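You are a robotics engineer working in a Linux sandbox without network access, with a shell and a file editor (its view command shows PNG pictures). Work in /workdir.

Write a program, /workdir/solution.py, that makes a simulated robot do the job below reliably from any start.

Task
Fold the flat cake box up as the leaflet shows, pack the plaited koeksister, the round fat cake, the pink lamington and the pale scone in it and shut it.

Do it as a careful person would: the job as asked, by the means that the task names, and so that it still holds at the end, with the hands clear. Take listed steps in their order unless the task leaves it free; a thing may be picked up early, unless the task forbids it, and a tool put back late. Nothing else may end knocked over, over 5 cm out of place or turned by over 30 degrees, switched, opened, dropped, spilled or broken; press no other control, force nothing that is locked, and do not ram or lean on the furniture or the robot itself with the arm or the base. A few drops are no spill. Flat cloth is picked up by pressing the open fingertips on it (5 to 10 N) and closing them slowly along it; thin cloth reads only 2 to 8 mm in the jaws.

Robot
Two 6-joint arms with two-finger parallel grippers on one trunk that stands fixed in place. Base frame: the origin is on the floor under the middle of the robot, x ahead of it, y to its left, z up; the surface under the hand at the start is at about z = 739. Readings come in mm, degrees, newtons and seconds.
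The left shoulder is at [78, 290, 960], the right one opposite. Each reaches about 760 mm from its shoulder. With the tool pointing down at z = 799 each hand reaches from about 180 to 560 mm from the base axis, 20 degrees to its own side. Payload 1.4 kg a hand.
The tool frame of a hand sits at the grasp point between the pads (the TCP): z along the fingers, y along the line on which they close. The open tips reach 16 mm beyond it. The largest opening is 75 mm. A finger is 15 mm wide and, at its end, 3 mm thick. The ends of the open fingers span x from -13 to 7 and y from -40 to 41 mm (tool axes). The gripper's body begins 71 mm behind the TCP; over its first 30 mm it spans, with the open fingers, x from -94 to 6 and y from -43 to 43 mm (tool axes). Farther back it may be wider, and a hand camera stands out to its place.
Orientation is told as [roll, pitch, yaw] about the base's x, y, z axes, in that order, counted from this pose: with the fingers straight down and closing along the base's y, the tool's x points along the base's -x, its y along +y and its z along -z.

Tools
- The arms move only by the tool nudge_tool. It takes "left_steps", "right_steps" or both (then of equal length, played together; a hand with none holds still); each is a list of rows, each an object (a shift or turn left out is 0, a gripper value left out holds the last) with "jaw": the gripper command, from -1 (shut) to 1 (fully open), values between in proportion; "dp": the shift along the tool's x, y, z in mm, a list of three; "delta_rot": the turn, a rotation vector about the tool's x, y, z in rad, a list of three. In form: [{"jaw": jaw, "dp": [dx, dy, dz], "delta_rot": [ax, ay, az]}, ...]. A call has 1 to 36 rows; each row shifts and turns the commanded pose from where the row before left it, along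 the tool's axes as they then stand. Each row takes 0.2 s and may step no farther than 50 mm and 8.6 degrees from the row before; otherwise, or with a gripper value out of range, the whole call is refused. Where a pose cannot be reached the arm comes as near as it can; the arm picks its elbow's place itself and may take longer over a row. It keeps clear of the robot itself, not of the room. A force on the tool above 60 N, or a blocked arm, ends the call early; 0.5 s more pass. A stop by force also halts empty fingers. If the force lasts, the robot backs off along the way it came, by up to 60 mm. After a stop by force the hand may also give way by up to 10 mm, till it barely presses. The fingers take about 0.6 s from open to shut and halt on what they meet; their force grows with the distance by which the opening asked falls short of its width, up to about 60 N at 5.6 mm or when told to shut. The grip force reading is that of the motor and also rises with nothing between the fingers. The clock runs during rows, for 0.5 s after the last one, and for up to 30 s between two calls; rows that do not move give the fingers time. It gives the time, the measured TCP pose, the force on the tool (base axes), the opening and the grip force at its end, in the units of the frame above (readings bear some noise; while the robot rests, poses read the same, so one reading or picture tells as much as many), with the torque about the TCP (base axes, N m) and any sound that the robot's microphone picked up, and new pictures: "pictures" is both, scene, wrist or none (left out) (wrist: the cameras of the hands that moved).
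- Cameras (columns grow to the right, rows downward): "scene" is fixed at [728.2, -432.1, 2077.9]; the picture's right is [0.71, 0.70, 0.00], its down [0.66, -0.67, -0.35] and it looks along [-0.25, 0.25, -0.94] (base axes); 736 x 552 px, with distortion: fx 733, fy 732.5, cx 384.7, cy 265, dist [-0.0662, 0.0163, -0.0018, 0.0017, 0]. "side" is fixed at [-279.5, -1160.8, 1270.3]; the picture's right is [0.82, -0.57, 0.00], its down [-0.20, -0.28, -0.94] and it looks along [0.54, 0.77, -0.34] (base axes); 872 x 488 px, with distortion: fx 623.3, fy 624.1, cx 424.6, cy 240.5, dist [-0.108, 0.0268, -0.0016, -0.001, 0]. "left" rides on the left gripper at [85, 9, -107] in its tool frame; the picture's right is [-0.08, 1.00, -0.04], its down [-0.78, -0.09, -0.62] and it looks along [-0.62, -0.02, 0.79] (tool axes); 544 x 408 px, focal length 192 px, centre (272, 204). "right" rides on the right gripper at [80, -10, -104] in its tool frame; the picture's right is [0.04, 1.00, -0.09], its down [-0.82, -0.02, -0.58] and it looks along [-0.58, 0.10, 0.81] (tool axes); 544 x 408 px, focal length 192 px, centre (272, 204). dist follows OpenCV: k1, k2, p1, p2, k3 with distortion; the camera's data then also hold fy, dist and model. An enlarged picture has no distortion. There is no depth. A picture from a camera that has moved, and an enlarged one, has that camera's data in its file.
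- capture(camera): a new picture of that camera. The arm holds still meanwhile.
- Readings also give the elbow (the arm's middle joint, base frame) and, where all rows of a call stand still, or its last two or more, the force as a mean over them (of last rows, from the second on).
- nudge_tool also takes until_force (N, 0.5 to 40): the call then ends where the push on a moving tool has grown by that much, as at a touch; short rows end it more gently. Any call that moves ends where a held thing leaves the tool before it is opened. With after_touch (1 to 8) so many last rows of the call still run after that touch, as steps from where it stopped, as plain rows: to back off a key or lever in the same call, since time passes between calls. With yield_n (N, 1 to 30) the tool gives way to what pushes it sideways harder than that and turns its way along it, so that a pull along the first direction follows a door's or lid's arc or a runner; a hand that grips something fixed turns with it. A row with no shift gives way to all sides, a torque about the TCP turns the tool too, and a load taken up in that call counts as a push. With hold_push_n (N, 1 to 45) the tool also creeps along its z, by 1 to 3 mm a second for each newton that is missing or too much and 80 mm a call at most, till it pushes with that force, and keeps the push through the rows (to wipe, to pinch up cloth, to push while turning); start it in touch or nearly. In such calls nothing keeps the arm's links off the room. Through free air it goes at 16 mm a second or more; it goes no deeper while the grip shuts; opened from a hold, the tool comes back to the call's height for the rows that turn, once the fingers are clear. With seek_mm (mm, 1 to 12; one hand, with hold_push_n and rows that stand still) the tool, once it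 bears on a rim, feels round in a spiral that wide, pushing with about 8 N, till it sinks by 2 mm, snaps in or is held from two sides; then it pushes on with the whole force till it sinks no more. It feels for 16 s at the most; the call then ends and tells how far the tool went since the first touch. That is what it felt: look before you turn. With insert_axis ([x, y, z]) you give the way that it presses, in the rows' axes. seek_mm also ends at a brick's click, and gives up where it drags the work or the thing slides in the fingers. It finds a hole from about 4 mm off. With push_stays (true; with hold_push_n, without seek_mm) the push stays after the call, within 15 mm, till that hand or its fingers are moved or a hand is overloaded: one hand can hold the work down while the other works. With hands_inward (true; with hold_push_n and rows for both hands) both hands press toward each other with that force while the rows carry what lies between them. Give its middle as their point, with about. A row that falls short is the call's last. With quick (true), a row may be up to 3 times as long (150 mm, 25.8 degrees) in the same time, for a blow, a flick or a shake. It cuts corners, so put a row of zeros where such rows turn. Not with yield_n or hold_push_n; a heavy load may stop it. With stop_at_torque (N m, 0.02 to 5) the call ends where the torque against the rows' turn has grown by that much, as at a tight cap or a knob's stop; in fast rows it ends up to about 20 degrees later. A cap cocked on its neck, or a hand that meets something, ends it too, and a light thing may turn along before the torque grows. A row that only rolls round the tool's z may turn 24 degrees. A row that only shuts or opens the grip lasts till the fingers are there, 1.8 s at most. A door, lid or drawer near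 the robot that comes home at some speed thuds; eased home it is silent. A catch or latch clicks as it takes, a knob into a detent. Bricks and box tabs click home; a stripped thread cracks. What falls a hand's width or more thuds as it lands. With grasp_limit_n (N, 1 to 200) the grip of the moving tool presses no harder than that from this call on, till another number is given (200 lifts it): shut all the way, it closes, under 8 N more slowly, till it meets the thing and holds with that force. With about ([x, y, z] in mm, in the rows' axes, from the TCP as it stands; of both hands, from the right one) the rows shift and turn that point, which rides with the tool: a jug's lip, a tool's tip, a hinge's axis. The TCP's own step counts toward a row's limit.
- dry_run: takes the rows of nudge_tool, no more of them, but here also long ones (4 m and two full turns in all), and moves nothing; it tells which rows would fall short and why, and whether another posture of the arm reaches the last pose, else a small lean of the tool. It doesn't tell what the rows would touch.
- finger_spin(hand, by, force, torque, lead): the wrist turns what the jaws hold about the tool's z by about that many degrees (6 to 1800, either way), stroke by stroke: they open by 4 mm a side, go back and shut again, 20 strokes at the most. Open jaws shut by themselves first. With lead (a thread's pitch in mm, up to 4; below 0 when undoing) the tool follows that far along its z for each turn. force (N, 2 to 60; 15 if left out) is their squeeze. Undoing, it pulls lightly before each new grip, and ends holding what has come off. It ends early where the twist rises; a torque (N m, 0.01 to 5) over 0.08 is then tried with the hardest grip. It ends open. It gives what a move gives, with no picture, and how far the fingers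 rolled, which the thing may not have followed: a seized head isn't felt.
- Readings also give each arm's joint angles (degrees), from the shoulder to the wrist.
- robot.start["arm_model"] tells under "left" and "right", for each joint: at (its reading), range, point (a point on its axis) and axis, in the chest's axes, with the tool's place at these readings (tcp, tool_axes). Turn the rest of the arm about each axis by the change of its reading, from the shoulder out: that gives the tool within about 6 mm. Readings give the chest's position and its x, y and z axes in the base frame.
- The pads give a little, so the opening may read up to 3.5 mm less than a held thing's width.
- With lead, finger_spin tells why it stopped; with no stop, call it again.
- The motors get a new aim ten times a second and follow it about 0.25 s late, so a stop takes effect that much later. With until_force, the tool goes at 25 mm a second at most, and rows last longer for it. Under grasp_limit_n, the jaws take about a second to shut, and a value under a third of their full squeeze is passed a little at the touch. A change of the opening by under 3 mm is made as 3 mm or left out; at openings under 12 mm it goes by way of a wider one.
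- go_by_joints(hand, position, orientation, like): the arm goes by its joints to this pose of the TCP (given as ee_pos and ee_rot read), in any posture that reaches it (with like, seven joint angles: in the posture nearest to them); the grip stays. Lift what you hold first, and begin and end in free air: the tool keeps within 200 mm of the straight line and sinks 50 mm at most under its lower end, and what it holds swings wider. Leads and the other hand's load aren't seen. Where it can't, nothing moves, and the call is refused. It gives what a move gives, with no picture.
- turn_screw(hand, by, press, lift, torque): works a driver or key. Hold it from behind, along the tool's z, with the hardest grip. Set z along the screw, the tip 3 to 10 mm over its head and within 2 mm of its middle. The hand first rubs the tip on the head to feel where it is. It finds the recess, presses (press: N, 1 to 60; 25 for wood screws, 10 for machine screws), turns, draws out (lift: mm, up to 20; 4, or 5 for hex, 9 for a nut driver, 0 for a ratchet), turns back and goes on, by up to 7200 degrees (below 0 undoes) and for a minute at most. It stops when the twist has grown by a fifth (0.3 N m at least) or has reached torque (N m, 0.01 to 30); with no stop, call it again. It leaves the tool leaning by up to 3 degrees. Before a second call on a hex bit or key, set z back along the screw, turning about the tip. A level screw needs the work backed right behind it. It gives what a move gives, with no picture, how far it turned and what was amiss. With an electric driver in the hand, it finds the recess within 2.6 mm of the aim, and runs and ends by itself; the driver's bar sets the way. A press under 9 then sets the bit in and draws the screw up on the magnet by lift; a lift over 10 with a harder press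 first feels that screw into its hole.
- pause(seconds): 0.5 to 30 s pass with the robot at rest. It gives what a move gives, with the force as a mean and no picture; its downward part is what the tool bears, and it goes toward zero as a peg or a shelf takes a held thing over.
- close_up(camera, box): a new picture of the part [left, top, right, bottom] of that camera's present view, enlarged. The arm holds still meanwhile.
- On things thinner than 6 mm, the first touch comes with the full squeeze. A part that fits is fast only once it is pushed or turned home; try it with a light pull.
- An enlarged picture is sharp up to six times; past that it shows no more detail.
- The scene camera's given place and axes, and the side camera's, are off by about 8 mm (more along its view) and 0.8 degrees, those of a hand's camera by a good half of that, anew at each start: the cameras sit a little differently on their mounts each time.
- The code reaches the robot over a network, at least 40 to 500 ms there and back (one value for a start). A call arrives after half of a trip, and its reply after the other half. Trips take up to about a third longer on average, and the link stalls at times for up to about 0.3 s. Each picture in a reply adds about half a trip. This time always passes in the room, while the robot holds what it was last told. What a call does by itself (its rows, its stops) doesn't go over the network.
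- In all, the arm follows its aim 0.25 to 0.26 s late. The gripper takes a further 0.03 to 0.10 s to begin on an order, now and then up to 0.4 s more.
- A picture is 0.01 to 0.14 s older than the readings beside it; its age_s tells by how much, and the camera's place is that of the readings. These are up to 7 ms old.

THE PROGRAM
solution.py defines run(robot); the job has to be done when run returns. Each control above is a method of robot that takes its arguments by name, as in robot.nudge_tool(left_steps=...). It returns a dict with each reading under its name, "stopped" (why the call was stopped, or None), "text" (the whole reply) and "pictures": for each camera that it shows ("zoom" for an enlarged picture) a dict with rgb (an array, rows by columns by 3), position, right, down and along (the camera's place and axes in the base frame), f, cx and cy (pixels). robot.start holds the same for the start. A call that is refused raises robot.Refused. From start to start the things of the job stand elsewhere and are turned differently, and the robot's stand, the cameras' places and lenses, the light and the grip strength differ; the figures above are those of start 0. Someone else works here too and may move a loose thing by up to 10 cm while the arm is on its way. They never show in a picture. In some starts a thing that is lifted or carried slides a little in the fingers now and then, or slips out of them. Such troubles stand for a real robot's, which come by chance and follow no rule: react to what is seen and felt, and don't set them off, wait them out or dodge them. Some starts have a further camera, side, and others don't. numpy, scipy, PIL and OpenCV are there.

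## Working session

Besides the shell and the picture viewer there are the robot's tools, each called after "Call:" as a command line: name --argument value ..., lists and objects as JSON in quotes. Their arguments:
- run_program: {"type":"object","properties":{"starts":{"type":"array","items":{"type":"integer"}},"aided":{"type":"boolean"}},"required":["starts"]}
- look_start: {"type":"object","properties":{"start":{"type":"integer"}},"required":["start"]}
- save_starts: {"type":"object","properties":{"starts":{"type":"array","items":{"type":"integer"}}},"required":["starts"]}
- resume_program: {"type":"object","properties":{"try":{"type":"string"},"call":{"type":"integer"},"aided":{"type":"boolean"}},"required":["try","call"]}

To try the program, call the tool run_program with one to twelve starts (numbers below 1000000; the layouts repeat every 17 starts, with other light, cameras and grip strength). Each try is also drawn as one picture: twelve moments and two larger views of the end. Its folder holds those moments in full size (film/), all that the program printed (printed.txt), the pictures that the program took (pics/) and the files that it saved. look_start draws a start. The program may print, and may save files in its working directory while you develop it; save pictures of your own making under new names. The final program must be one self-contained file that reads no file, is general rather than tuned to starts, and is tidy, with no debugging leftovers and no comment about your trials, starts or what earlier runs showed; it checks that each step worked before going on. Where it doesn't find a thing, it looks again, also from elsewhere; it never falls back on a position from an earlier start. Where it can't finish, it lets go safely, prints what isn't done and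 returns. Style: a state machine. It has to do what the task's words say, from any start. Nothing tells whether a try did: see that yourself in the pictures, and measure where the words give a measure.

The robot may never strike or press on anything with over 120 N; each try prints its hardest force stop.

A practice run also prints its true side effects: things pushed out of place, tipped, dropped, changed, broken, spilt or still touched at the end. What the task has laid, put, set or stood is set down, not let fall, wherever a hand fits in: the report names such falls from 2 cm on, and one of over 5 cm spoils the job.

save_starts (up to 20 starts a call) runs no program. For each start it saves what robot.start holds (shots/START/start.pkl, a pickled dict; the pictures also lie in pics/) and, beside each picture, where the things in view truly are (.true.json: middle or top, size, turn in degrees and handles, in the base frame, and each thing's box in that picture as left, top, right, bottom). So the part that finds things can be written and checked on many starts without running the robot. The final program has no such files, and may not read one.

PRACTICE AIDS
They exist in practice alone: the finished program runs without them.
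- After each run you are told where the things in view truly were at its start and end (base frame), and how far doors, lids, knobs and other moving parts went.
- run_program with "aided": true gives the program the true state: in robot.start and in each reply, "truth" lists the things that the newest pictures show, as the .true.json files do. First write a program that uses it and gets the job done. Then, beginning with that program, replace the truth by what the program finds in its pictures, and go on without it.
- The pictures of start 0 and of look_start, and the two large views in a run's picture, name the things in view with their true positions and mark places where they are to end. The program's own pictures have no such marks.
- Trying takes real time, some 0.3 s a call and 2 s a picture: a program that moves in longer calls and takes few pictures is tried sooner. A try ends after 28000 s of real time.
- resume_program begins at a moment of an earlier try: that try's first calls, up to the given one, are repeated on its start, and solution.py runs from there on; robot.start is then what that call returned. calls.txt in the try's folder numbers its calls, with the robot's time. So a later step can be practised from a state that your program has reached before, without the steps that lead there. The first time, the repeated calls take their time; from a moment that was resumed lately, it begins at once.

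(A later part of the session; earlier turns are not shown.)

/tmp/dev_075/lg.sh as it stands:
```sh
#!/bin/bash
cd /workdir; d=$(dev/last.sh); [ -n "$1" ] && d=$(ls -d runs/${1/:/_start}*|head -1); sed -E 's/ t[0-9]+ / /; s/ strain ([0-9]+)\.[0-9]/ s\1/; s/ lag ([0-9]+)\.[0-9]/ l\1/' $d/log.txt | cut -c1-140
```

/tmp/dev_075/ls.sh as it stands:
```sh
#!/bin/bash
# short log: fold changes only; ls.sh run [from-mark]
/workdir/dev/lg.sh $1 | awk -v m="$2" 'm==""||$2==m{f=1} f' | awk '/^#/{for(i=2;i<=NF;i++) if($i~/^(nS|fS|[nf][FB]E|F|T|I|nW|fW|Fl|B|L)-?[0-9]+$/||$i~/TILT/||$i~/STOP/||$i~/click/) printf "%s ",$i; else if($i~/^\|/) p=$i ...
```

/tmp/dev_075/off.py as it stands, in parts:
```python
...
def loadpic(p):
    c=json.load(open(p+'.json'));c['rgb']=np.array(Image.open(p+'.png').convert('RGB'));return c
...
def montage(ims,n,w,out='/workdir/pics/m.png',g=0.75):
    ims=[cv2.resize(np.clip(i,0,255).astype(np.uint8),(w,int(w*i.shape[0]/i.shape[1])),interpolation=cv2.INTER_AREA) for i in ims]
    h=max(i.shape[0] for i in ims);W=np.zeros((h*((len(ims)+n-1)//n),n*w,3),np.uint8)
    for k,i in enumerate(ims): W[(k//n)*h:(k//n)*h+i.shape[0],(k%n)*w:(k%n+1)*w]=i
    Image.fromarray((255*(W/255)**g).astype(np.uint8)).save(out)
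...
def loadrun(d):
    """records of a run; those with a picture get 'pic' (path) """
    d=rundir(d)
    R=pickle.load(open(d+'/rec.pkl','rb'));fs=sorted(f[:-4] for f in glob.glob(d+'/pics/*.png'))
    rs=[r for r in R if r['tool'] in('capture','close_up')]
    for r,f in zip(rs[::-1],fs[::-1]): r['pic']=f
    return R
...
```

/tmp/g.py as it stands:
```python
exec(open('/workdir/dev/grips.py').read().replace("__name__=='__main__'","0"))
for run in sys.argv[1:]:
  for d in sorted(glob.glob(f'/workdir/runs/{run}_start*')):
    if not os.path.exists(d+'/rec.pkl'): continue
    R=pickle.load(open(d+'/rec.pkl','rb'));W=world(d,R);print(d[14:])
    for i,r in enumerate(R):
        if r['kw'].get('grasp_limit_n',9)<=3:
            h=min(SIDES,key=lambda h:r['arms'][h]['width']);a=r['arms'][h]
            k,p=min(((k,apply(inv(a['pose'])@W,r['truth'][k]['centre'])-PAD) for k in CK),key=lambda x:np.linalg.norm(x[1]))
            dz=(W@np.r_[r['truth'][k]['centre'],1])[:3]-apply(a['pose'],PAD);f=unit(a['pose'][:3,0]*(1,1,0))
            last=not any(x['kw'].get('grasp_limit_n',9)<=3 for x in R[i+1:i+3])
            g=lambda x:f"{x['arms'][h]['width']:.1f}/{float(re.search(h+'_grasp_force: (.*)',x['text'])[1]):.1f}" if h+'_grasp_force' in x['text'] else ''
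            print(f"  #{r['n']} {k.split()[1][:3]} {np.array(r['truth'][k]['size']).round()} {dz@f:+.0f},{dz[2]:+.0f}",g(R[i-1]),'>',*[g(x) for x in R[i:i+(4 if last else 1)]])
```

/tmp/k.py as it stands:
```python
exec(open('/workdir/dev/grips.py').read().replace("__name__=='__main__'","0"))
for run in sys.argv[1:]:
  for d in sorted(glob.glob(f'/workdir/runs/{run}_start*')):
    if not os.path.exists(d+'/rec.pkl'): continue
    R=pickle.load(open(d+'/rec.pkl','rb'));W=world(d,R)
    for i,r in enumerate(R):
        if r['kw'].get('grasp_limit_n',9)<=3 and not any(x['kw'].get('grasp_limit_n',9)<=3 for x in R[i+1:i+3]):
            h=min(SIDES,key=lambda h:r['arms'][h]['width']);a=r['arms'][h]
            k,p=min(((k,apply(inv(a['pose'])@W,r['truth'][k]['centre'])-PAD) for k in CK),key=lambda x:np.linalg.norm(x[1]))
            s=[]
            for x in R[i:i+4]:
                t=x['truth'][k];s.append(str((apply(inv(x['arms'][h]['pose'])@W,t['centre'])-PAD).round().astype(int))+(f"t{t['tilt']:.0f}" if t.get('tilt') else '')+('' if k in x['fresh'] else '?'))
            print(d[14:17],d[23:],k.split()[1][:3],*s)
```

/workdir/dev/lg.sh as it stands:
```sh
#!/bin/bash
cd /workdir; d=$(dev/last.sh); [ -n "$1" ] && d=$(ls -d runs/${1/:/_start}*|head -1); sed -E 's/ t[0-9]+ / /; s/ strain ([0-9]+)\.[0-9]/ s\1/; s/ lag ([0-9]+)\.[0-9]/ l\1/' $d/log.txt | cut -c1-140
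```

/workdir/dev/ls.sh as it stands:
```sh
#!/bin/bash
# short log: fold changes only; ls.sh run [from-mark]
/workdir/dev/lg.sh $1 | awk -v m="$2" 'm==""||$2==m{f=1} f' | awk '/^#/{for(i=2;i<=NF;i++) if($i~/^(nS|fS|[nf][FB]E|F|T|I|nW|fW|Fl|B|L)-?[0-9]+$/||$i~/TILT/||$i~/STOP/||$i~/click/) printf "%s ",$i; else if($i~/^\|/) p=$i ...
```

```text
truly, at the end (base frame, mm): flat cake box middle [414.0, -132.0, 748.0], turned 179.0 degrees; plaited koeksister middle [385.0, -112.0, 760.0], turned -46.0 degrees; flat cake box inside top [414.0, -133.0, 750.0], turned 179.0 degrees; round fat cake middle [376.0, -168.0, 764.0], turned 135.0 degrees; pink lamington middle [452.0, -110.0, 764.0], turned 179.0 degrees; pale scone middle [448.0, -169.0, 763.0], turned 168.0 degrees; flat cake box right lid wing middle [335.0, -134.0, 779.0], turned to 98.9 degrees (shut 90.0, open 0.0); flat cake box right back ear middle [355.0, -209.0, 774.0], turned to 90.9 degrees (shut 90.0, open 0.0); flat cake box right side middle [327.0, -130.0, 774.0], turned to 90.3 degrees (shut 90.0, open 0.0); flat cake box lid middle [414.0, -139.0, 799.0], turned to 92.8 degrees (shut 90.0, open 0.0); flat cake box back wall middle [413.0, -214.0, 774.0], turned to 87.7 degrees (shut 90.0, open 0.0); flat cake box right front ear middle [358.0, -52.0, 774.0], turned to 89.6 degrees (shut 90.0, open 0.0); flat cake box wall top middle [415.0, -53.0, 799.0], turned to 92.3 degrees (shut 90.0, open 0.0); flat cake box lid flap middle [415.0, -61.0, 777.0], turned to 86.9 degrees (shut 90.0, open 0.0); flat cake box inner wall middle [415.0, -57.0, 774.0], turned to 86.9 degrees (shut 90.0, open 0.0); flat cake box left back ear middle [470.0, -210.0, 774.0], turned to 90.9 degrees (shut 90.0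, open 0.0)
truly, parts that move: flat cake box right front ear turns from 90 (shut) to 0 (open) degrees: -0 at the start, -77.3 to 157.6 on the way, 89.6 at the end; flat cake box right side turns from 90 (shut) to 0 (open) degrees: 0 at the start, 0 to 160.6 on the way, 90.3 at the end; flat cake box front wall turns from 90 (shut) to 0 (open) degrees: -0 at the start, -2.5 to 90.6 on the way, 89.5 at the end; flat cake box wall top turns from 90 (shut) to 0 (open) degrees: -0 at the start, -1.3 to 93.9 on the way, 92.3 at the end; flat cake box inner wall turns from 90 (shut) to 0 (open) degrees: -0 at the start, -0.1 to 138 on the way, 86.9 at the end; flat cake box right back ear turns from 90 (shut) to 0 (open) degrees: 0 at the start, -77.3 to 157 on the way, 90.9 at the end; flat cake box left front ear turns from 90 (shut) to 0 (open) degrees: -0 at the start, -73.7 to 156.4 on the way, 89.6 at the end; flat cake box back wall turns from 90 (shut) to 0 (open) degrees: -0 at the start, -0.7 to 90.6 on the way, 87.7 at the end
Trouble in packing the cakes: the lamington isn't in the fingers
Trouble in packing the cakes: the lamington isn't in the fingers
The box is folded, packed and shut.

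start 232: the program ran to its end; ended at 1617 s after 668 calls; force stops 0; side effects: none; picture: runs/086_start232/film.png
truly, at the start (base frame, mm): flat cake box middle [319.0, -180.0, 744.0], turned 174.0 degrees; plaited koeksister middle [436.0, 146.0, 757.0], turned -55.0 degrees; flat cake box inside top [319.0, -182.0, 745.0], turned 174.0 degrees; round fat cake middle [459.0, 204.0, 760.0], turned 74.0 degrees; pink lamington middle [543.0, 244.0, 759.0], turned -170.0 degrees; pale scone middle [608.0, 321.0, 760.0], turned -160.0 degrees; flat cake box right front ear middle [219.0, -62.0, 744.0], turned to -0.0 degrees (shut 90.0, open 0.0); flat cake box front wall middle [330.0, -74.0, 744.0], turned to -0.0 degrees (shut 90.0, open 0.0); flat cake box wall top middle [333.0, -45.0, 744.0], turned to -0.0 degrees (shut 90.0, open 0.0); flat cake box inner wall middle [336.0, -17.0, 744.0], turned to -0.0 degrees (shut 90.0, open 0.0); flat cake box right side middle [208.0, -169.0, 744.0], turned to -0.0 degrees (shut 90.0, open 0.0); enamel cake tray middle [509.0, 244.0, 748.0], turned -45.0 degrees; flat cake box left front ear middle [441.0, -85.0, 744.0], turned to -0.0 degrees (shut 90.0, open 0.0); flat cake box left side middle [431.0, -192.0, 744.0], turned to -0.0 degrees (shut 90.0, open 0.0); flat cake box right back ear middle [197.0, -275.0, 744.0], turned to 0.0 degrees (shut 90.0, open 0.0); flat cake box back wall middle [308.0, -287.0, 744.0], turned to -0.0 degrees (shut 90.0, open 0.0)
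truly, at the end (base frame, mm): flat cake box middle [435.0, -140.0, 744.0], turned -178.0 degrees; plaited koeksister middle [405.0, -120.0, 756.0], turned -43.0 degrees; flat cake box inside top [435.0, -141.0, 745.0], turned -178.0 degrees; round fat cake middle [401.0, -180.0, 759.0], turned -47.0 degrees; pink lamington middle [470.0, -113.0, 758.0], turned 179.0 degrees; pale scone middle [473.0, -179.0, 759.0], turned -172.0 degrees; flat cake box right lid wing middle [356.0, -147.0, 772.0], turned to 98.3 degrees (shut 90.0, open 0.0); flat cake box right side middle [349.0, -143.0, 769.0], turned to 90.6 degrees (shut 90.0, open 0.0); flat cake box right back ear middle [380.0, -219.0, 769.0], turned to 91.0 degrees (shut 90.0, open 0.0); flat cake box lid middle [436.0, -147.0, 791.0], turned to 94.6 degrees (shut 90.0, open 0.0); flat cake box back wall middle [438.0, -222.0, 769.0], turned to 87.8 degrees (shut 90.0, open 0.0); flat cake box right front ear middle [376.0, -63.0, 769.0], turned to 89.6 degrees (shut 90.0, open 0.0); flat cake box wall top middle [433.0, -61.0, 795.0], turned to 78.9 degrees (shut 90.0, open 0.0); flat cake box inner wall middle [433.0, -65.0, 771.0], turned to 100.2 degrees (shut 90.0, open 0.0); flat cake box lid flap middle [433.0, -70.0, 767.0], turned to 85.1 degrees (shut 90.0, open 0.0); flat cake box front wall middle [433.0, -58.0, 769.0], turned to 89.6 degrees (shut 90.0, open 0.0)
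truly, parts that move: flat cake box right front ear turns from 90 (shut) to 0 (open) degrees: -0 at the start, -73.4 to 157.4 on the way, 89.6 at the end; flat cake box front wall turns from 90 (shut) to 0 (open) degrees: -0 at the start, -1.2 to 90.8 on the way, 89.6 at the end; flat cake box wall top turns from 90 (shut) to 0 (open) degrees: -0 at the start, -0.6 to 80.7 on the way, 78.9 at the end; flat cake box inner wall turns from 90 (shut) to 0 (open) degrees: -0 at the start, -0 to 137.7 on the way, 100.2 at the end; flat cake box right side turns from 90 (shut) to 0 (open) degrees: -0 at the start, -0 to 159.6 on the way, 90.6 at the end; flat cake box left front ear turns from 90 (shut) to 0 (open) degrees: -0 at the start, -77.3 to 153.6 on the way, 89.6 at the end; flat cake box left side turns from 90 (shut) to 0 (open) degrees: -0 at the start, -0 to 160.5 on the way, 90.9 at the end; flat cake box right back ear turns from 90 (shut) to 0 (open) degrees: 0 at the start, -73.4 to 157.2 on the way, 91 at the end
Trouble in standing the sides up: the right hand can't get at the near side
Trouble in folding the lid's wings: the right hand can't get at the near wing
The box is folded, packed and shut.

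start 233: the program ran to its end; ended at 1777 s after 730 calls; force stops 1, the hardest at 60 N; side effects: none; picture: runs/086_start233/film.png
truly, at the start (base frame, mm): flat cake box middle [463.0, -175.0, 735.0], turned -163.0 degrees; plaited koeksister middle [635.0, 110.0, 747.0], turned 127.0 degrees; flat cake box inside top [464.0, -177.0, 736.0], turned -163.0 degrees; round fat cake middle [691.0, 167.0, 752.0], turned -79.0 degrees; pink lamington middle [712.0, 267.0, 751.0], turned 123.0 degrees; pale scone middle [787.0, 286.0, 750.0], turned 163.0 degrees; flat cake box right front ear middle [325.0, -104.0, 735.0], turned to -0.0 degrees (shut 90.0, open 0.0); flat cake box wall top middle [424.0, -44.0, 735.0], turned to -0.0 degrees (shut 90.0, open 0.0); flat cake box front wall middle [433.0, -72.0, 735.0], turned to -0.0 degrees (shut 90.0, open 0.0); flat cake box inner wall middle [416.0, -17.0, 735.0], turned to -0.0 degrees (shut 90.0, open 0.0); flat cake box right side middle [356.0, -207.0, 735.0], turned to 0.0 degrees (shut 90.0, open 0.0); flat cake box left front ear middle [540.0, -40.0, 735.0], turned to -0.0 degrees (shut 90.0, open 0.0); flat cake box right back ear middle [386.0, -309.0, 735.0], turned to 0.0 degrees (shut 90.0, open 0.0); flat cake box left side middle [571.0, -143.0, 735.0], turned to 0.0 degrees (shut 90.0, open 0.0); flat cake box back wall middle [494.0, -278.0, 735.0], turned to -0.0 degrees (shut 90.0, open 0.0); flat cake box left back ear middle [601.0, -246.0, 735.0], turned to 0.0 degrees (shut 90.0, open 0.0)
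truly, at the end (base frame, mm): flat cake box middle [433.0, -106.0, 735.0], turned -177.0 degrees; plaited koeksister middle [404.0, -87.0, 746.0], turned 139.0 degrees; flat cake box inside top [433.0, -108.0, 736.0], turned -177.0 degrees; round fat cake middle [472.0, -146.0, 751.0], turned -92.0 degrees; pink lamington middle [471.0, -76.0, 750.0], turned 3.0 degrees; pale scone middle [399.0, -142.0, 749.0], turned 71.0 degrees; flat cake box right back ear middle [379.0, -187.0, 760.0], turned to 89.5 degrees (shut 90.0, open 0.0); flat cake box right lid wing middle [355.0, -114.0, 763.0], turned to 98.8 degrees (shut 90.0, open 0.0); flat cake box right side middle [347.0, -110.0, 760.0], turned to 90.6 degrees (shut 90.0, open 0.0); flat cake box lid middle [434.0, -113.0, 782.0], turned to 94.7 degrees (shut 90.0, open 0.0); flat cake box back wall middle [437.0, -189.0, 760.0], turned to 87.7 degrees (shut 90.0, open 0.0); flat cake box right front ear middle [373.0, -31.0, 760.0], turned to 89.6 degrees (shut 90.0, open 0.0); flat cake box wall top middle [430.0, -28.0, 786.0], turned to 93.2 degrees (shut 90.0, open 0.0); flat cake box left back ear middle [494.0, -182.0, 760.0], turned to 89.5 degrees (shut 90.0, open 0.0); flat cake box lid flap middle [430.0, -36.0, 758.0], turned to 85.0 degrees (shut 90.0, open 0.0); flat cake box inner wall middle [430.0, -32.0, 760.0], turned to 86.0 degrees (shut 90.0, open 0.0)
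truly, parts that move: flat cake box right front ear turns from 90 (shut) to 0 (open) degrees: -0 at the start, -78.8 to 157.6 on the way, 89.6 at the end; flat cake box wall top turns from 90 (shut) to 0 (open) degrees: -0 at the start, -0.3 to 94.7 on the way, 93.2 at the end; flat cake box front wall turns from 90 (shut) to 0 (open) degrees: -0 at the start, -2.6 to 90.6 on the way, 89.5 at the end; flat cake box inner wall turns from 90 (shut) to 0 (open) degrees: -0 at the start, -0 to 136.7 on the way, 86 at the end; flat cake box right side turns from 90 (shut) to 0 (open) degrees: 0 at the start, 0 to 162.4 on the way, 90.6 at the end; flat cake box left front ear turns from 90 (shut) to 0 (open) degrees: -0 at the start, -78.9 to 157.1 on the way, 89.6 at the end; flat cake box right back ear turns from 90 (shut) to 0 (open) degrees: 0 at the start, -78.8 to 157.8 on the way, 89.5 at the end; flat cake box left side turns from 90 (shut) to 0 (open) degrees: 0 at the start, 0 to 161.1 on the way, 90.5 at the end
Trouble in standing the sides up: stopped in row 12 (right hand): the force on the tool passed its limit at 60 N (the readings are from after the stop); the commanded pose is now the measured one
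The box is folded, packed and shut.

start 234: the program ran to its end; ended at 1581 s after 649 calls; force stops 0; side effects: none; picture: runs/086_start234/film.png
truly, at the start (base frame, mm): flat cake box middle [406.0, -145.0, 741.0], turned -158.0 degrees; plaited koeksister middle [541.0, 172.0, 754.0], turned -100.0 degrees; flat cake box inside top [406.0, -147.0, 742.0], turned -158.0 degrees; round fat cake middle [458.0, 209.0, 756.0], turned -178.0 degrees; pink lamington middle [349.0, 282.0, 756.0], turned -51.0 degrees; pale scone middle [408.0, 250.0, 758.0], turned 60.0 degrees; flat cake box front wall middle [366.0, -46.0, 741.0], turned to -0.0 degrees (shut 90.0, open 0.0); flat cake box right front ear middle [262.0, -88.0, 741.0], turned to -0.0 degrees (shut 90.0, open 0.0); flat cake box wall top middle [355.0, -19.0, 741.0], turned to -0.0 degrees (shut 90.0, open 0.0); flat cake box inner wall middle [344.0, 7.0, 741.0], turned to -0.0 degrees (shut 90.0, open 0.0); flat cake box right side middle [302.0, -188.0, 741.0], turned to 0.0 degrees (shut 90.0, open 0.0); enamel cake tray middle [439.0, 239.0, 745.0], turned 60.0 degrees; flat cake box left front ear middle [469.0, -4.0, 741.0], turned to -0.0 degrees (shut 90.0, open 0.0); flat cake box left side middle [510.0, -103.0, 741.0], turned to 0.0 degrees (shut 90.0, open 0.0); flat cake box back wall middle [446.0, -245.0, 741.0], turned to -0.0 degrees (shut 90.0, open 0.0); flat cake box right back ear middle [342.0, -286.0, 741.0], turned to 0.0 degrees (shut 90.0, open 0.0)
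truly, at the end (base frame, mm): flat cake box middle [411.0, -111.0, 741.0], turned -178.0 degrees; plaited koeksister middle [380.0, -93.0, 753.0], turned -42.0 degrees; flat cake box inside top [411.0, -113.0, 742.0], turned -178.0 degrees; round fat cake middle [449.0, -149.0, 756.0], turned -174.0 degrees; pink lamington middle [449.0, -89.0, 755.0], turned -178.0 degrees; pale scone middle [379.0, -153.0, 757.0], turned 31.0 degrees; flat cake box right back ear middle [356.0, -192.0, 766.0], turned to 89.5 degrees (shut 90.0, open 0.0); flat cake box back wall middle [414.0, -194.0, 767.0], turned to 87.6 degrees (shut 90.0, open 0.0); flat cake box right lid wing middle [331.0, -118.0, 771.0], turned to 97.4 degrees (shut 90.0, open 0.0); flat cake box right side middle [324.0, -114.0, 767.0], turned to 90.7 degrees (shut 90.0, open 0.0); flat cake box lid middle [411.0, -118.0, 791.0], turned to 93.1 degrees (shut 90.0, open 0.0); flat cake box right front ear middle [351.0, -35.0, 766.0], turned to 89.6 degrees (shut 90.0, open 0.0); flat cake box left back ear middle [471.0, -187.0, 766.0], turned to 89.5 degrees (shut 90.0, open 0.0); flat cake box wall top middle [407.0, -32.0, 792.0], turned to 89.7 degrees (shut 90.0, open 0.0); enamel cake tray middle [439.0, 239.0, 745.0], turned 60.0 degrees; flat cake box front wall middle [407.0, -29.0, 767.0], turned to 89.4 degrees (shut 90.0, open 0.0)
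truly, parts that move: flat cake box front wall turns from 90 (shut) to 0 (open) degrees: -0 at the start, -1 to 91.9 on the way, 89.4 at the end; flat cake box right front ear turns from 90 (shut) to 0 (open) degrees: -0 at the start, -77.6 to 157.6 on the way, 89.6 at the end; flat cake box wall top turns from 90 (shut) to 0 (open) degrees: -0 at the start, -0.5 to 90.8 on the way, 89.7 at the end; flat cake box inner wall turns from 90 (shut) to 0 (open) degrees: -0 at the start, -0 to 136 on the way, 89.5 at the end; flat cake box right side turns from 90 (shut) to 0 (open) degrees: 0 at the start, 0 to 160.8 on the way, 90.7 at the end; flat cake box left front ear turns from 90 (shut) to 0 (open) degrees: -0 at the start, -78.9 to 155.3 on the way, 89.6 at the end; flat cake box left side turns from 90 (shut) to 0 (open) degrees: 0 at the start, 0 to 161.4 on the way, 90 at the end; flat cake box back wall turns from 90 (shut) to 0 (open) degrees: -0 at the start, -0.5 to 90.5 on the way, 87.6 at the end
Trouble in folding the lid's wings: the right hand can't get at the near wing
The box is folded, packed and shut.

start 235: the program ran to its end; ended at 1851 s after 649 calls; force stops 0; side effects: none; picture: runs/086_start235/film.png
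truly, at the start (base frame, mm): flat cake box middle [435.0, -64.0, 751.0], turned -167.0 degrees; plaited koeksister middle [632.0, 373.0, 763.0], turned -33.0 degrees; flat cake box inside top [435.0, -66.0, 752.0], turned -167.0 degrees; round fat cake middle [468.0, 205.0, 767.0], turned 146.0 degrees; pink lamington middle [521.0, 248.0, 767.0], turned 125.0 degrees; pale scone middle [574.0, 318.0, 766.0], turned -100.0 degrees; flat cake box right front ear middle [302.0, 16.0, 751.0], turned to -0.0 degrees (shut 90.0, open 0.0); flat cake box right side middle [326.0, -89.0, 751.0], turned to 0.0 degrees (shut 90.0, open 0.0); flat cake box front wall middle [412.0, 40.0, 751.0], turned to -0.0 degrees (shut 90.0, open 0.0); flat cake box wall top middle [405.0, 68.0, 751.0], turned to -0.0 degrees (shut 90.0, open 0.0); flat cake box right back ear middle [349.0, -193.0, 751.0], turned to 0.0 degrees (shut 90.0, open 0.0); flat cake box inner wall middle [399.0, 96.0, 751.0], turned to -0.0 degrees (shut 90.0, open 0.0); enamel cake tray middle [552.0, 284.0, 755.0], turned 134.0 degrees; flat cake box back wall middle [458.0, -169.0, 751.0], turned to -0.0 degrees (shut 90.0, open 0.0); flat cake box left front ear middle [521.0, 65.0, 751.0], turned to -0.0 degrees (shut 90.0, open 0.0); flat cake box left side middle [544.0, -40.0, 751.0], turned to 0.0 degrees (shut 90.0, open 0.0)
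truly, at the end (base frame, mm): flat cake box middle [418.0, -114.0, 751.0], turned -179.0 degrees; plaited koeksister middle [387.0, -92.0, 762.0], turned -45.0 degrees; flat cake box inside top [418.0, -116.0, 752.0], turned -179.0 degrees; round fat cake middle [456.0, -155.0, 766.0], turned 110.0 degrees; pink lamington middle [457.0, -89.0, 766.0], turned 91.0 degrees; pale scone middle [383.0, -153.0, 765.0], turned -137.0 degrees; flat cake box right back ear middle [361.0, -193.0, 776.0], turned to 89.5 degrees (shut 90.0, open 0.0); flat cake box right lid wing middle [339.0, -119.0, 781.0], turned to 98.8 degrees (shut 90.0, open 0.0); flat cake box right side middle [331.0, -115.0, 776.0], turned to 90.3 degrees (shut 90.0, open 0.0); flat cake box lid middle [418.0, -121.0, 801.0], turned to 93.0 degrees (shut 90.0, open 0.0); flat cake box back wall middle [419.0, -197.0, 776.0], turned to 87.6 degrees (shut 90.0, open 0.0); flat cake box right front ear middle [360.0, -36.0, 776.0], turned to 89.6 degrees (shut 90.0, open 0.0); flat cake box wall top middle [417.0, -36.0, 802.0], turned to 85.7 degrees (shut 90.0, open 0.0); flat cake box left back ear middle [476.0, -192.0, 776.0], turned to 89.5 degrees (shut 90.0, open 0.0); flat cake box lid flap middle [417.0, -44.0, 779.0], turned to 86.7 degrees (shut 90.0, open 0.0); flat cake box inner wall middle [417.0, -39.0, 777.0], turned to 93.5 degrees (shut 90.0, open 0.0)
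truly, parts that move: flat cake box right front ear turns from 90 (shut) to 0 (open) degrees: -0 at the start, -78.8 to 157.2 on the way, 89.6 at the end; flat cake box right side turns from 90 (shut) to 0 (open) degrees: 0 at the start, 0 to 162.4 on the way, 90.3 at the end; flat cake box front wall turns from 90 (shut) to 0 (open) degrees: -0 at the start, -1.6 to 90.6 on the way, 89.5 at the end; flat cake box wall top turns from 90 (shut) to 0 (open) degrees: -0 at the start, -0.5 to 86.4 on the way, 85.7 at the end; flat cake box right back ear turns from 90 (shut) to 0 (open) degrees: 0 at the start, -78.8 to 158.2 on the way, 89.5 at the end; flat cake box inner wall turns from 90 (shut) to 0 (open) degrees: -0 at the start, -0 to 136.8 on the way, 93.5 at the end; flat cake box back wall turns from 90 (shut) to 0 (open) degrees: -0 at the start, -0.9 to 90.5 on the way, 87.6 at the end; flat cake box left front ear turns from 90 (shut) to 0 (open) degrees: -0 at the start, -57.2 to 152.5 on the way, 89.6 at the end
Trouble in folding the lid's wings: the right hand can't get at the near wing
The box is folded, packed and shut.
```

```bash
cd /workdir; dev/ls.sh 086:230 raise_back 2>&1 | cut -c1-170 | sed -n '1,34p'; echo;  dev/lg.sh 086:231 | awk '/== pack2/{f=1} /== pack5/{print;exit} f' | grep -v '^#[0-9]* r\['; python3 /tmp/g3.py 086; python3 /tmp/t.py 086 | sed 's/  */ /g' | cut -c1-190
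```

```text
 == raise_back 517
tray 8.3  r [332  64  26] 8.3  r [472  86  26] 7.3  k [557  80  21] 7.6  l [392  71  26] 8.9
plan round cake 12 4 44.6
<q0.51 5s ERR:fFE=78(90)>  == pack1 531
tray 8.7  r [471  86  26] 7.3  k [556  80  21] 7.5  l [393  71  26] 8.9  r [ 454 -184   26] 7.0
plan round cake 12 11 54.2
 == pack2 547
tray 8.9  k [556  80  21] 7.5  l [393  71  26] 8.9  r [ 454 -184   26] 6.7  r [ 382 -184   29] 5.8
plan lamington 12 12 56.5
 == pack3 563
tray 8.9  k [556  80  21] 7.5  r [ 454 -184   26] 6.7  r [ 382 -185   29] 5.8  l [ 450 -118   26] 7.4
plan koeksister 8 15 57.5
 == pack4 579
tray 9.0  r [ 456 -184   26] 6.1  k [ 388 -128   21] 6.7  l [175   7  41] 7.2  r [ 382 -185   29] 4.9
plan lamington 0 0 0.0
plan lamington 0 0 0.0
plan lamington 0 0 0.0
plan lamington 0 0 0.0
plan lamington 0 0 0.0
plan lamington 0 0 0.0
plan lamington 0 0 0.0
plan lamington 0 0 0.0
plan lamington 0 0 0.0
plan lamington 0 0 0.0
plan lamington 0 0 0.0
plan lamington 0 0 0.0
plan lamington 0 0 0.0
plan lamington 0 0 0.0
plan lamington 0 0 0.0
plan lamington 0 0 0.0
plan lamington 0 0 0.0
plan lamington 0 0 0.0
plan lamington 0 0 0.0
plan lamington 0 0 0.0

== pack2 552 cpu 225.5 314
#554 l[-126 353 264] F[1 -1 1] w75
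tray 8.4  l [514 234  27] 9.1  k [667 210  21] 8.3  r [ 432 -162   29] 7.7  r [ 363 -156   29] 7.5
plan lamington 12 11 54.1
#557 l[110 360 59] F[-3 1 0] w68 shift [-2, 2, 0] 9.415189
#559 l[109 363 12] F[0 0 2] w68
#560 l[108 363 11] F[0 0 1] w46 g2
#561 l[96 364 81] F[1 0 -1] w46 g1
#562 l[30 34 79] F[10 -8 0] w19 STOP:stopped in row 16 (left hand): the held thing left the tool;
#563 l[30 34 79] F[10 -10 0] w0 g9
#566 l[31 33 77] F[2 -1 0] w0 g9
TROUBLE the lamington isn't in the fingers
== pack3 566 cpu 228.3 314
#567 l[31 34 77] F[-1 0 -1] w0 g9
#570 l[-167 281 262] F[1 -1 2] w75
see q0.51 4s
#575 l[-125 351 263] F[1 0 0] w75
tray 8.5  k [667 210  21] 8.3  r [ 433 -162   29] 8.1  r [ 363 -158   29] 7.7  l [442 -90  41] 7.4
plan lamington 4 4 23.4
#578 l[46 32 61] F[-2 1 2] w67
#580 l[43 33 14] F[2 0 4] w67 |414,-134 y-1
#581 l[43 32 11] F[-1 1 1] w44 g3
#582 l[34 44 79] F[2 -2 -1] w44 g3
#583 l[22 359 94] F[0 0 0] w44 g3
#584 l[31 358 24] F[-11 3 1] w44 g3
#585 l[18 362 94] F[2 -2 -3] w57
#587 l[-172 278 263] F[3 0 -2] w75
see q0.50 4s
== pack4 590 cpu 239.0 315
#592 l[-131 350 264] F[2 1 -4] w75
tray 8.4  l [450 229  27] 9.1  k [668 210  21] 8.3  r [ 432 -161   29] 7.6  r [ 363 -156   29] 7.3
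plan lamington 12 11 54.0
#595 l[40 355 58] F[-3 1 1] w68 shift [-2, 2, 0] 9.457819
#597 l[38 356 12] F[-5 3 2] w68
#598 l[38 357 12] F[-2 0 0] w46 g2
#599 l[26 359 80] F[-6 2 0] w22 STOP:stopped in row 14 (left hand): the held thing left the tool;
#600 l[27 360 80] F[-4 0 0] w3
#603 l[26 358 82] F[-3 2 -3] w0 g42
TROUBLE the lamington isn't in the fingers
== pack5 603 cpu 241.6 315
round fat cake 0:+1 0:+2 0:+3 0:+4 0:+4 0:-0 6:+2 6:-0 6:-1 6:-1 6:-3
pink lamington 0:+1 0:+1 0:+2 0:+2 0:+6 0:-0 0:-1 6:+4 6:-0 6:-0[LOST 086:210 call[2] ['1'] dy2] 6:-2 6:-2[LOST 086:231 call[1] ['1'] dy-4] 6:-2[LOST 086:231 call[2] ['1'] dy-1] 6:-3
pale scone 0:+0 0:+1 0:+1 0:+2 0:+2 6:+0 6:-2 6:-3 6:-3 6:-3
plaited koeksister 0:+0 0:-1 0:-1 0:-1 0:-2 0:-3 5:-2 6:-3 6:-3 6:-4
{'name': 'enamel cake tray', 'centre': [552.0, 284.0, 755.0], 'size': [125.0, 303.0, 11.0], 'yaw': 134.0, 'tilt': 0, 'foot_top_z': [749.0, 760.0], 'n': 1}
```

```bash
cd /workdir; python3 /tmp/g.py 086 2>&1 | cut -c1-120; python3 /tmp/k.py 086 | sort -k3,3 | sed 's/  */ /g' | grep lam
```

```text
086_start210
  #502 fat [51. 51. 27.] -2,-2 74.5/0.1 > 47.0/0.3
  #504 fat [51. 51. 27.] -2,-1 73.1/0.1 > 44.1/2.8 44.1/2.4 44.1/2.6 44.1/2.0
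  #521 lam [48. 42. 25.] -4,-0 68.0/0.0 > 39.5/2.2 39.5/2.7 11.1/0.1 0.0/7.6
  #542 lam [48. 42. 25.] -4,-3 68.0/0.1 > 45.6/1.9 45.6/1.9 45.6/2.1 45.6/2.0
  #579 sco [51. 51. 25.] -5,+2 75.0/0.0 > 43.7/3.3 41.8/5.3 42.0/5.2 42.0/5.0
  #595 koe [93. 33. 19.] -4,-2 51.9/0.1 > 29.4/2.8 29.4/2.5 29.4/2.5 29.4/2.2
086_start222
  #541 koe [91. 32. 20.] -8,-1 49.9/0.1 > 27.4/4.3 27.4/5.1 27.4/5.4 27.4/4.8
  #579 sco [51. 51. 28.] -5,+0 75.0/0.1 > 46.5/2.4 46.5/2.5 46.5/2.6 46.5/2.2
  #596 fat [53. 53. 28.] -6,+4 75.0/0.1 > 46.5/3.1 46.5/3.3 46.5/3.2 46.5/3.2
  #613 lam [48. 42. 29.] -3,+6 66.9/0.1 > 45.5/2.4 45.5/3.3 45.3/0.7 45.5/1.7
086_start223
  #554 sco [49. 49. 26.] -2,-2 75.0/0.0 > 48.2/1.1 48.2/1.0 48.2/0.8 48.2/0.9
  #571 fat [52. 52. 27.] -4,+3 71.0/0.1 > 49.3/1.9 49.3/2.0 49.3/1.3 49.3/1.6
  #588 lam [44. 38. 25.] -2,+2 63.0/0.0 > 41.4/2.9 41.4/2.7 41.4/2.5 41.4/2.9
  #623 koe [87. 31. 19.] -6,-3 52.0/0.1 > 30.2/1.7 30.2/2.0 30.2/2.1 30.2/1.5
086_start229
  #540 fat [50. 50. 27.] -2,-0 74.6/0.1 > 46.9/2.2 46.9/1.9 46.9/1.9 46.9/2.0
  #557 fat [50. 50. 27.] -1,+2 74.9/0.0 > 47.4/1.9 47.4/2.5 47.4/1.9 47.4/1.9
  #573 sco [49. 49. 26.] -3,-3 74.9/0.0 > 47.2/2.1 47.0/1.6 47.0/1.7 47.0/1.8
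  #590 lam [47. 41. 28.] -1,-2 68.0/0.1 > 47.2/1.5 47.2/1.9 47.2/1.5 47.2/1.3
  #624 koe [86. 30. 21.] -2,-3 51.4/0.1 > 30.6/1.7 30.6/2.2 30.6/1.5 30.6/1.7
086_start230
  #523 fat [49. 49. 27.] -4,+2 71.1/0.2 > 46.2/1.5 46.2/2.0 46.2/1.5 46.2/1.0
  #539 sco [53. 53. 26.] -6,+1 71.1/0.1 > 48.7/3.6 48.7/3.5 48.7/3.2 48.7/3.7
  #555 lam [46. 40. 27.] -0,+1 62.7/0.0 > 43.7/4.6 43.7/3.6 43.7/3.6 43.4/4.1
  #571 koe [89. 31. 22.] -5,-1 49.6/0.1 > 30.8/2.0 30.8/1.3 30.8/1.4 30.8/1.2
086_start231
  #526 sco [52. 52. 27.] +2,-3 74.9/0.0 > 47.5/2.3 47.5/1.9 47.5/1.7 47.5/1.1
  #543 fat [51. 51. 29.] +2,+4 71.0/0.2 > 45.5/1.7 45.5/1.6 45.5/1.6 45.5/1.4
  #560 lam [48. 42. 28.] -3,-2 68.0/0.1 > 45.5/1.8 45.5/1.3 19.1/0.0 0.0/8.6
  #581 lam [48. 42. 28.] +6,+4 66.7/0.1 > 44.2/3.1 44.2/2.9 44.2/3.1 44.2/2.9
  #598 lam [48. 42. 28.] +1,-2 68.0/0.1 > 45.5/2.3 22.4/0.0 2.6/0.0 0.0/42.6
  #617 lam [48. 42. 28.] -1,-0 68.6/0.1 > 42.2/3.4 42.2/2.8 42.2/2.8 42.2/2.4
  #650 koe [91. 32. 21.] -5,+0 49.8/0.0 > 27.1/4.2 25.4/4.8 25.4/4.7 25.4/4.9
086_start232
  #549 sco [54. 54. 28.] -1,-3 74.7/0.1 > 52.8/0.8 49.8/3.9 49.8/4.1 49.8/3.4
  #566 fat [52. 52. 27.] -3,-0 74.7/0.2 > 46.5/4.1 46.5/3.6 46.5/3.7 46.5/3.7
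  #583 lam [43. 37. 26.] +2,-0 63.0/0.1 > 41.7/3.5 41.7/2.3 41.7/2.9 41.7/3.0
  #600 koe [87. 31. 22.] -3,-1 49.5/0.0 > 28.5/3.9 28.5/4.1 28.5/4.3 28.5/4.7
086_start233
  #568 koe [84. 30. 19.] -5,-4 52.1/0.1 > 26.6/3.3 26.6/3.2 26.6/3.0 26.6/3.4
  #605 fat [54. 54. 29.] -7,-1 74.9/0.0 > 47.5/2.7 47.5/2.3 47.5/2.2 47.5/2.4
  #622 sco [50. 50. 26.] -5,+3 70.7/0.1 > 48.6/0.6
  #624 sco [50. 50. 26.] -4,+2 70.7/0.0 > 43.3/2.4 43.3/2.4 43.3/2.6 43.3/2.5
  #641 lam [47. 41. 27.] -2,+1 66.9/0.2 > 41.4/2.6 41.4/2.9 41.4/2.9 41.4/2.6
086_start234
  #528 fat [56. 56. 26.] -4,+1 74.9/0.0 > 51.5/2.0 51.5/2.0 51.5/1.3 51.5/1.7
  #545 sco [47. 47. 29.] -1,+1 71.0/0.0 > 42.6/3.6 42.6/3.1 42.6/4.1 42.6/3.4
  #562 lam [48. 41. 26.] -3,-1 66.7/0.0 > 44.9/1.5 44.9/2.2 44.9/1.6 44.9/1.8
  #579 koe [83. 29. 21.] +1,-2 50.2/0.2 > 28.1/0.8 28.1/1.3 28.1/1.5 28.1/1.3
086_start235
  #526 fat [51. 51. 29.] -5,-3 74.7/0.4 > 47.2/2.5 47.2/1.9 47.2/2.4 47.2/2.0
  #543 sco [49. 49. 25.] -4,+0 70.9/0.1 > 46.3/0.7
  #545 sco [49. 49. 25.] -4,+0 71.3/0.0 > 46.4/1.4 46.4/1.1 46.4/0.9 46.4/1.2
  #562 lam [44. 38. 29.] -4,+2 67.0/0.1 > 39.8/4.4 39.8/4.4 39.8/4.1 39.6/4.1
  #579 koe [86. 30. 20.] -4,-3 49.7/0.2 > 28.3/3.0 28.3/3.3 28.3/3.0 28.3/3.0
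086 210 lam [-3 0 2] [-2 -1 2] [51 0 96] [47 14 91]
086 210 lam [-3 0 5]t1 [-2 0 6]t1 [-1 0 5] [0 0 5]
086 222 lam [-5 1 -4] [-3 0 -2] [-3 2 -2]t1 [-3 1 -3]
086 223 lam [-3 0 -1] [-3 0 -2] [-3 0 -2] [-2 1 -1]t1
086 229 lam [0 0 2] [0 1 3] [2 2 1]t1 [2 0 1]
086 230 lam [-1 -1 -1] [-1 -1 0] [ 0 1 -2] [-1 0 -2]
086 231 lam [ 2 -1 1]t180 [ 43 -12 56]t180 [ 44 -14 56]t180 [ 44 -13 56]t180
086 231 lam [ 2 -1 -7]t90 [ 2 -3 -6]t91 [ 6 -1 -6]t139 [ 5 1 -6]t140
086 231 lam [-2 0 2] [-1 1 3] [32 7 57]t90 [33 7 57]t90
086 231 lam [0 0 1]t180 [-1 0 4]t175 [-1 0 4]t176 [-2 -1 4]t175
086 232 lam [ 1 -1 -1] [ 0 -2 1] [ 0 0 -1] [-1 1 -1]
086 233 lam [-2 -2 1] [-3 -2 2]t1 [ 0 1 -2]t1 [ 1 2 -2]
086 234 lam [-2 0 2] [-3 0 2] [-2 1 3] [-2 2 2]
086 235 lam [-4 -2 -1] [-4 -2 0] [-4 0 -3] [-3 0 -2]t1
```

```bash
cd /workdir; python3 - <<'EOF'
exec(open('/workdir/dev/off.py').read())
R=loadrun('086:230')
ps=[r['pic'] for r in R if 'pic' in r and 579<r['n']<590][:1]
ims=[loadpic(p)['rgb'] for p in ps]
montage(ims,1,736,g=1)
EOF
cat dev/mkcakes.py dev/tc.py
```

```text
"""test set of scene/hand views with true cakes -> dev/cakes.pkl"""
exec(open('/workdir/dev/off.py').read())
CK={'plaited koeksister':'koeksister','round fat cake':'round cake','pink lamington':'lamington','pale scone':'round cake'}
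SHORT={'front wall':'front','wall top':'top','inner wall':'inner','back wall':'back','lid':'lid','lid flap':'flap','right side':'near side','left side':'far side','right front ear':'near front ear','left front ear':'far front ear','right back ear':'near back ear','left back ear':'far back ear','right lid wing':'near wing','left lid wing':'far wing'}
S=[]
for run in sys.argv[1:]:
  for d in sorted(glob.glob(f'/workdir/runs/{run}_start*')):
    if not os.path.exists(d+'/rec.pkl'): continue
    R=pickle.load(open(d+'/rec.pkl','rb'));fs=sorted(f[:-4] for f in glob.glob(d+'/pics/*.png'));P=[r for r in R if r['tool'] in('capture','close_up')]
    for r,f in zip(P[::-1],fs[::-1]): r['pic']=f
    whole,view=View(loadpic(P[0]['pic'])),View(loadpic(P[1]['pic']));view.pose=whole.pose
    camera=fit_camera_to_blank(view,inv(search_blank(whole,TABLE_Z)[0])@view.pose);seen=view.pose@inv(camera)
    B=pose(turn(Z,bearing(seen[:,0])),(*seen[:2,3],(2*TABLE_Z+seen[2,3])/3));W=B@inv(tbox(P[1]['truth']['flat cake box']));pal=Palette.of_blank(view,camera);n=0
    for i,r in enumerate(R[:-1]):
        if r['tool']=='close_up' and r['kw']['camera']=='scene' and i>200 and R[i+1]['kw'].get('camera')!='right' and r['truth'].get('flat cake box lid flap',{}).get('now',0)>45 and r['truth'].get('flat cake box lid',{}).get('now',0)<20:
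            folds={v:r['truth'].get('flat cake box '+k,{'now':0})['now'] for k,v in SHORT.items()};folds['back']=max(folds['back'],26)
            S.append(dict(run=d[14:],n=r['n'],pic=r['pic'],pose=B@camera,pal=(pal.card,pal.table),box=(W@tbox(r['truth']['flat cake box']),folds),
              cakes=[(v,apply(W,r['truth'][k]['centre']),r['truth'][k]['yaw']+bearing(W[:,0]),r['truth'][k].get('tilt',0),np.array(r['truth'][k]['size'])) for k,v in CK.items()]));n+=1
    print(d[14:],n,pal.card,end='; ')
pickle.dump(S,open('/workdir/dev/cakes.pkl','wb'))
"""cake finder test"""
import os;os.environ['OMP_NUM_THREADS']=os.environ['OPENBLAS_NUM_THREADS']='1'
exec(open('/workdir/dev/off.py').read());cv2.setNumThreads(1)
S=pickle.load(open('/workdir/dev/cakes.pkl','rb'));SC=[]
def log(*a):
    if len(a)==4 and a[0]=='  ': SC.append(a[3]/10)
def one(L):
    SC.clear();v=View(loadpic(L['pic']),Palette(*L['pal']));v.pose=L['pose'];b=box_of(L['box']);P=np.array([c[1] for c in L['cakes']]+[b.pose[:3,3]])
    got=find_cakes(v,[k for k,_ in CAKE_SEATS],b.pose[2,3]+CARD,P.min(0)-200,P.max(0)+200,[x for k,x in b.blocks().items() if k!='bottom']);out=[]
    for kind,c,yaw,tilt,size in L['cakes']:
        m=[(np.linalg.norm((g.pose[:3,3]-c)[:2]),g,s) for g,s in zip(got,SC) if g.kind==kind];inb=(np.abs(apply(inv(b.pose),c))<80).all()
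        if not m: out.append((kind,inb,99,0,0,tilt,(0,0)));continue
        d,g,s=min(m,key=lambda x:x[0]);per={'round cake':1e-9,'lamington':90,'koeksister':180}[kind]
        out.append((kind,inb,d,abs((bearing(g.pose[:,0])-yaw+per/2)%per-per/2),s,tilt,(g.pose[:3,3]-c)[:2]))
        if (g.size[2]>35)!=(45<tilt<135): print("STANDING?",L["run"],L["n"],g.size,tilt)
    return out
if __name__=='__main__':
    import multiprocessing as mp
    with mp.Pool(2) as p: R=p.map(one,S)
    for L,o in zip(S,R):
        bad=[f'{k[0]}{"B" if i else ""} d{d:.0f} a{a:.0f} s{s:.2f} t{t}' for k,i,d,a,s,t,_ in o if d>7 or a>12 or s<0.45]
        if bad: print(L['run'],L['n'],*bad)
    for kind in CAKE_SIZES:
        for inb in(0,1):
            A=np.array([(*x[2:5],*x[6]) for o in R for x in o if x[0]==kind and x[1]==inb and x[2]<30]);print(kind,inb,len(A),'d',np.percentile(A[:,0],(50,90,100)),'a',np.percentile(A[:,1],(50,90,100)),'s',np.percentile(A[:,2],(0,10,50)),A[:,3:].mean(0))
```

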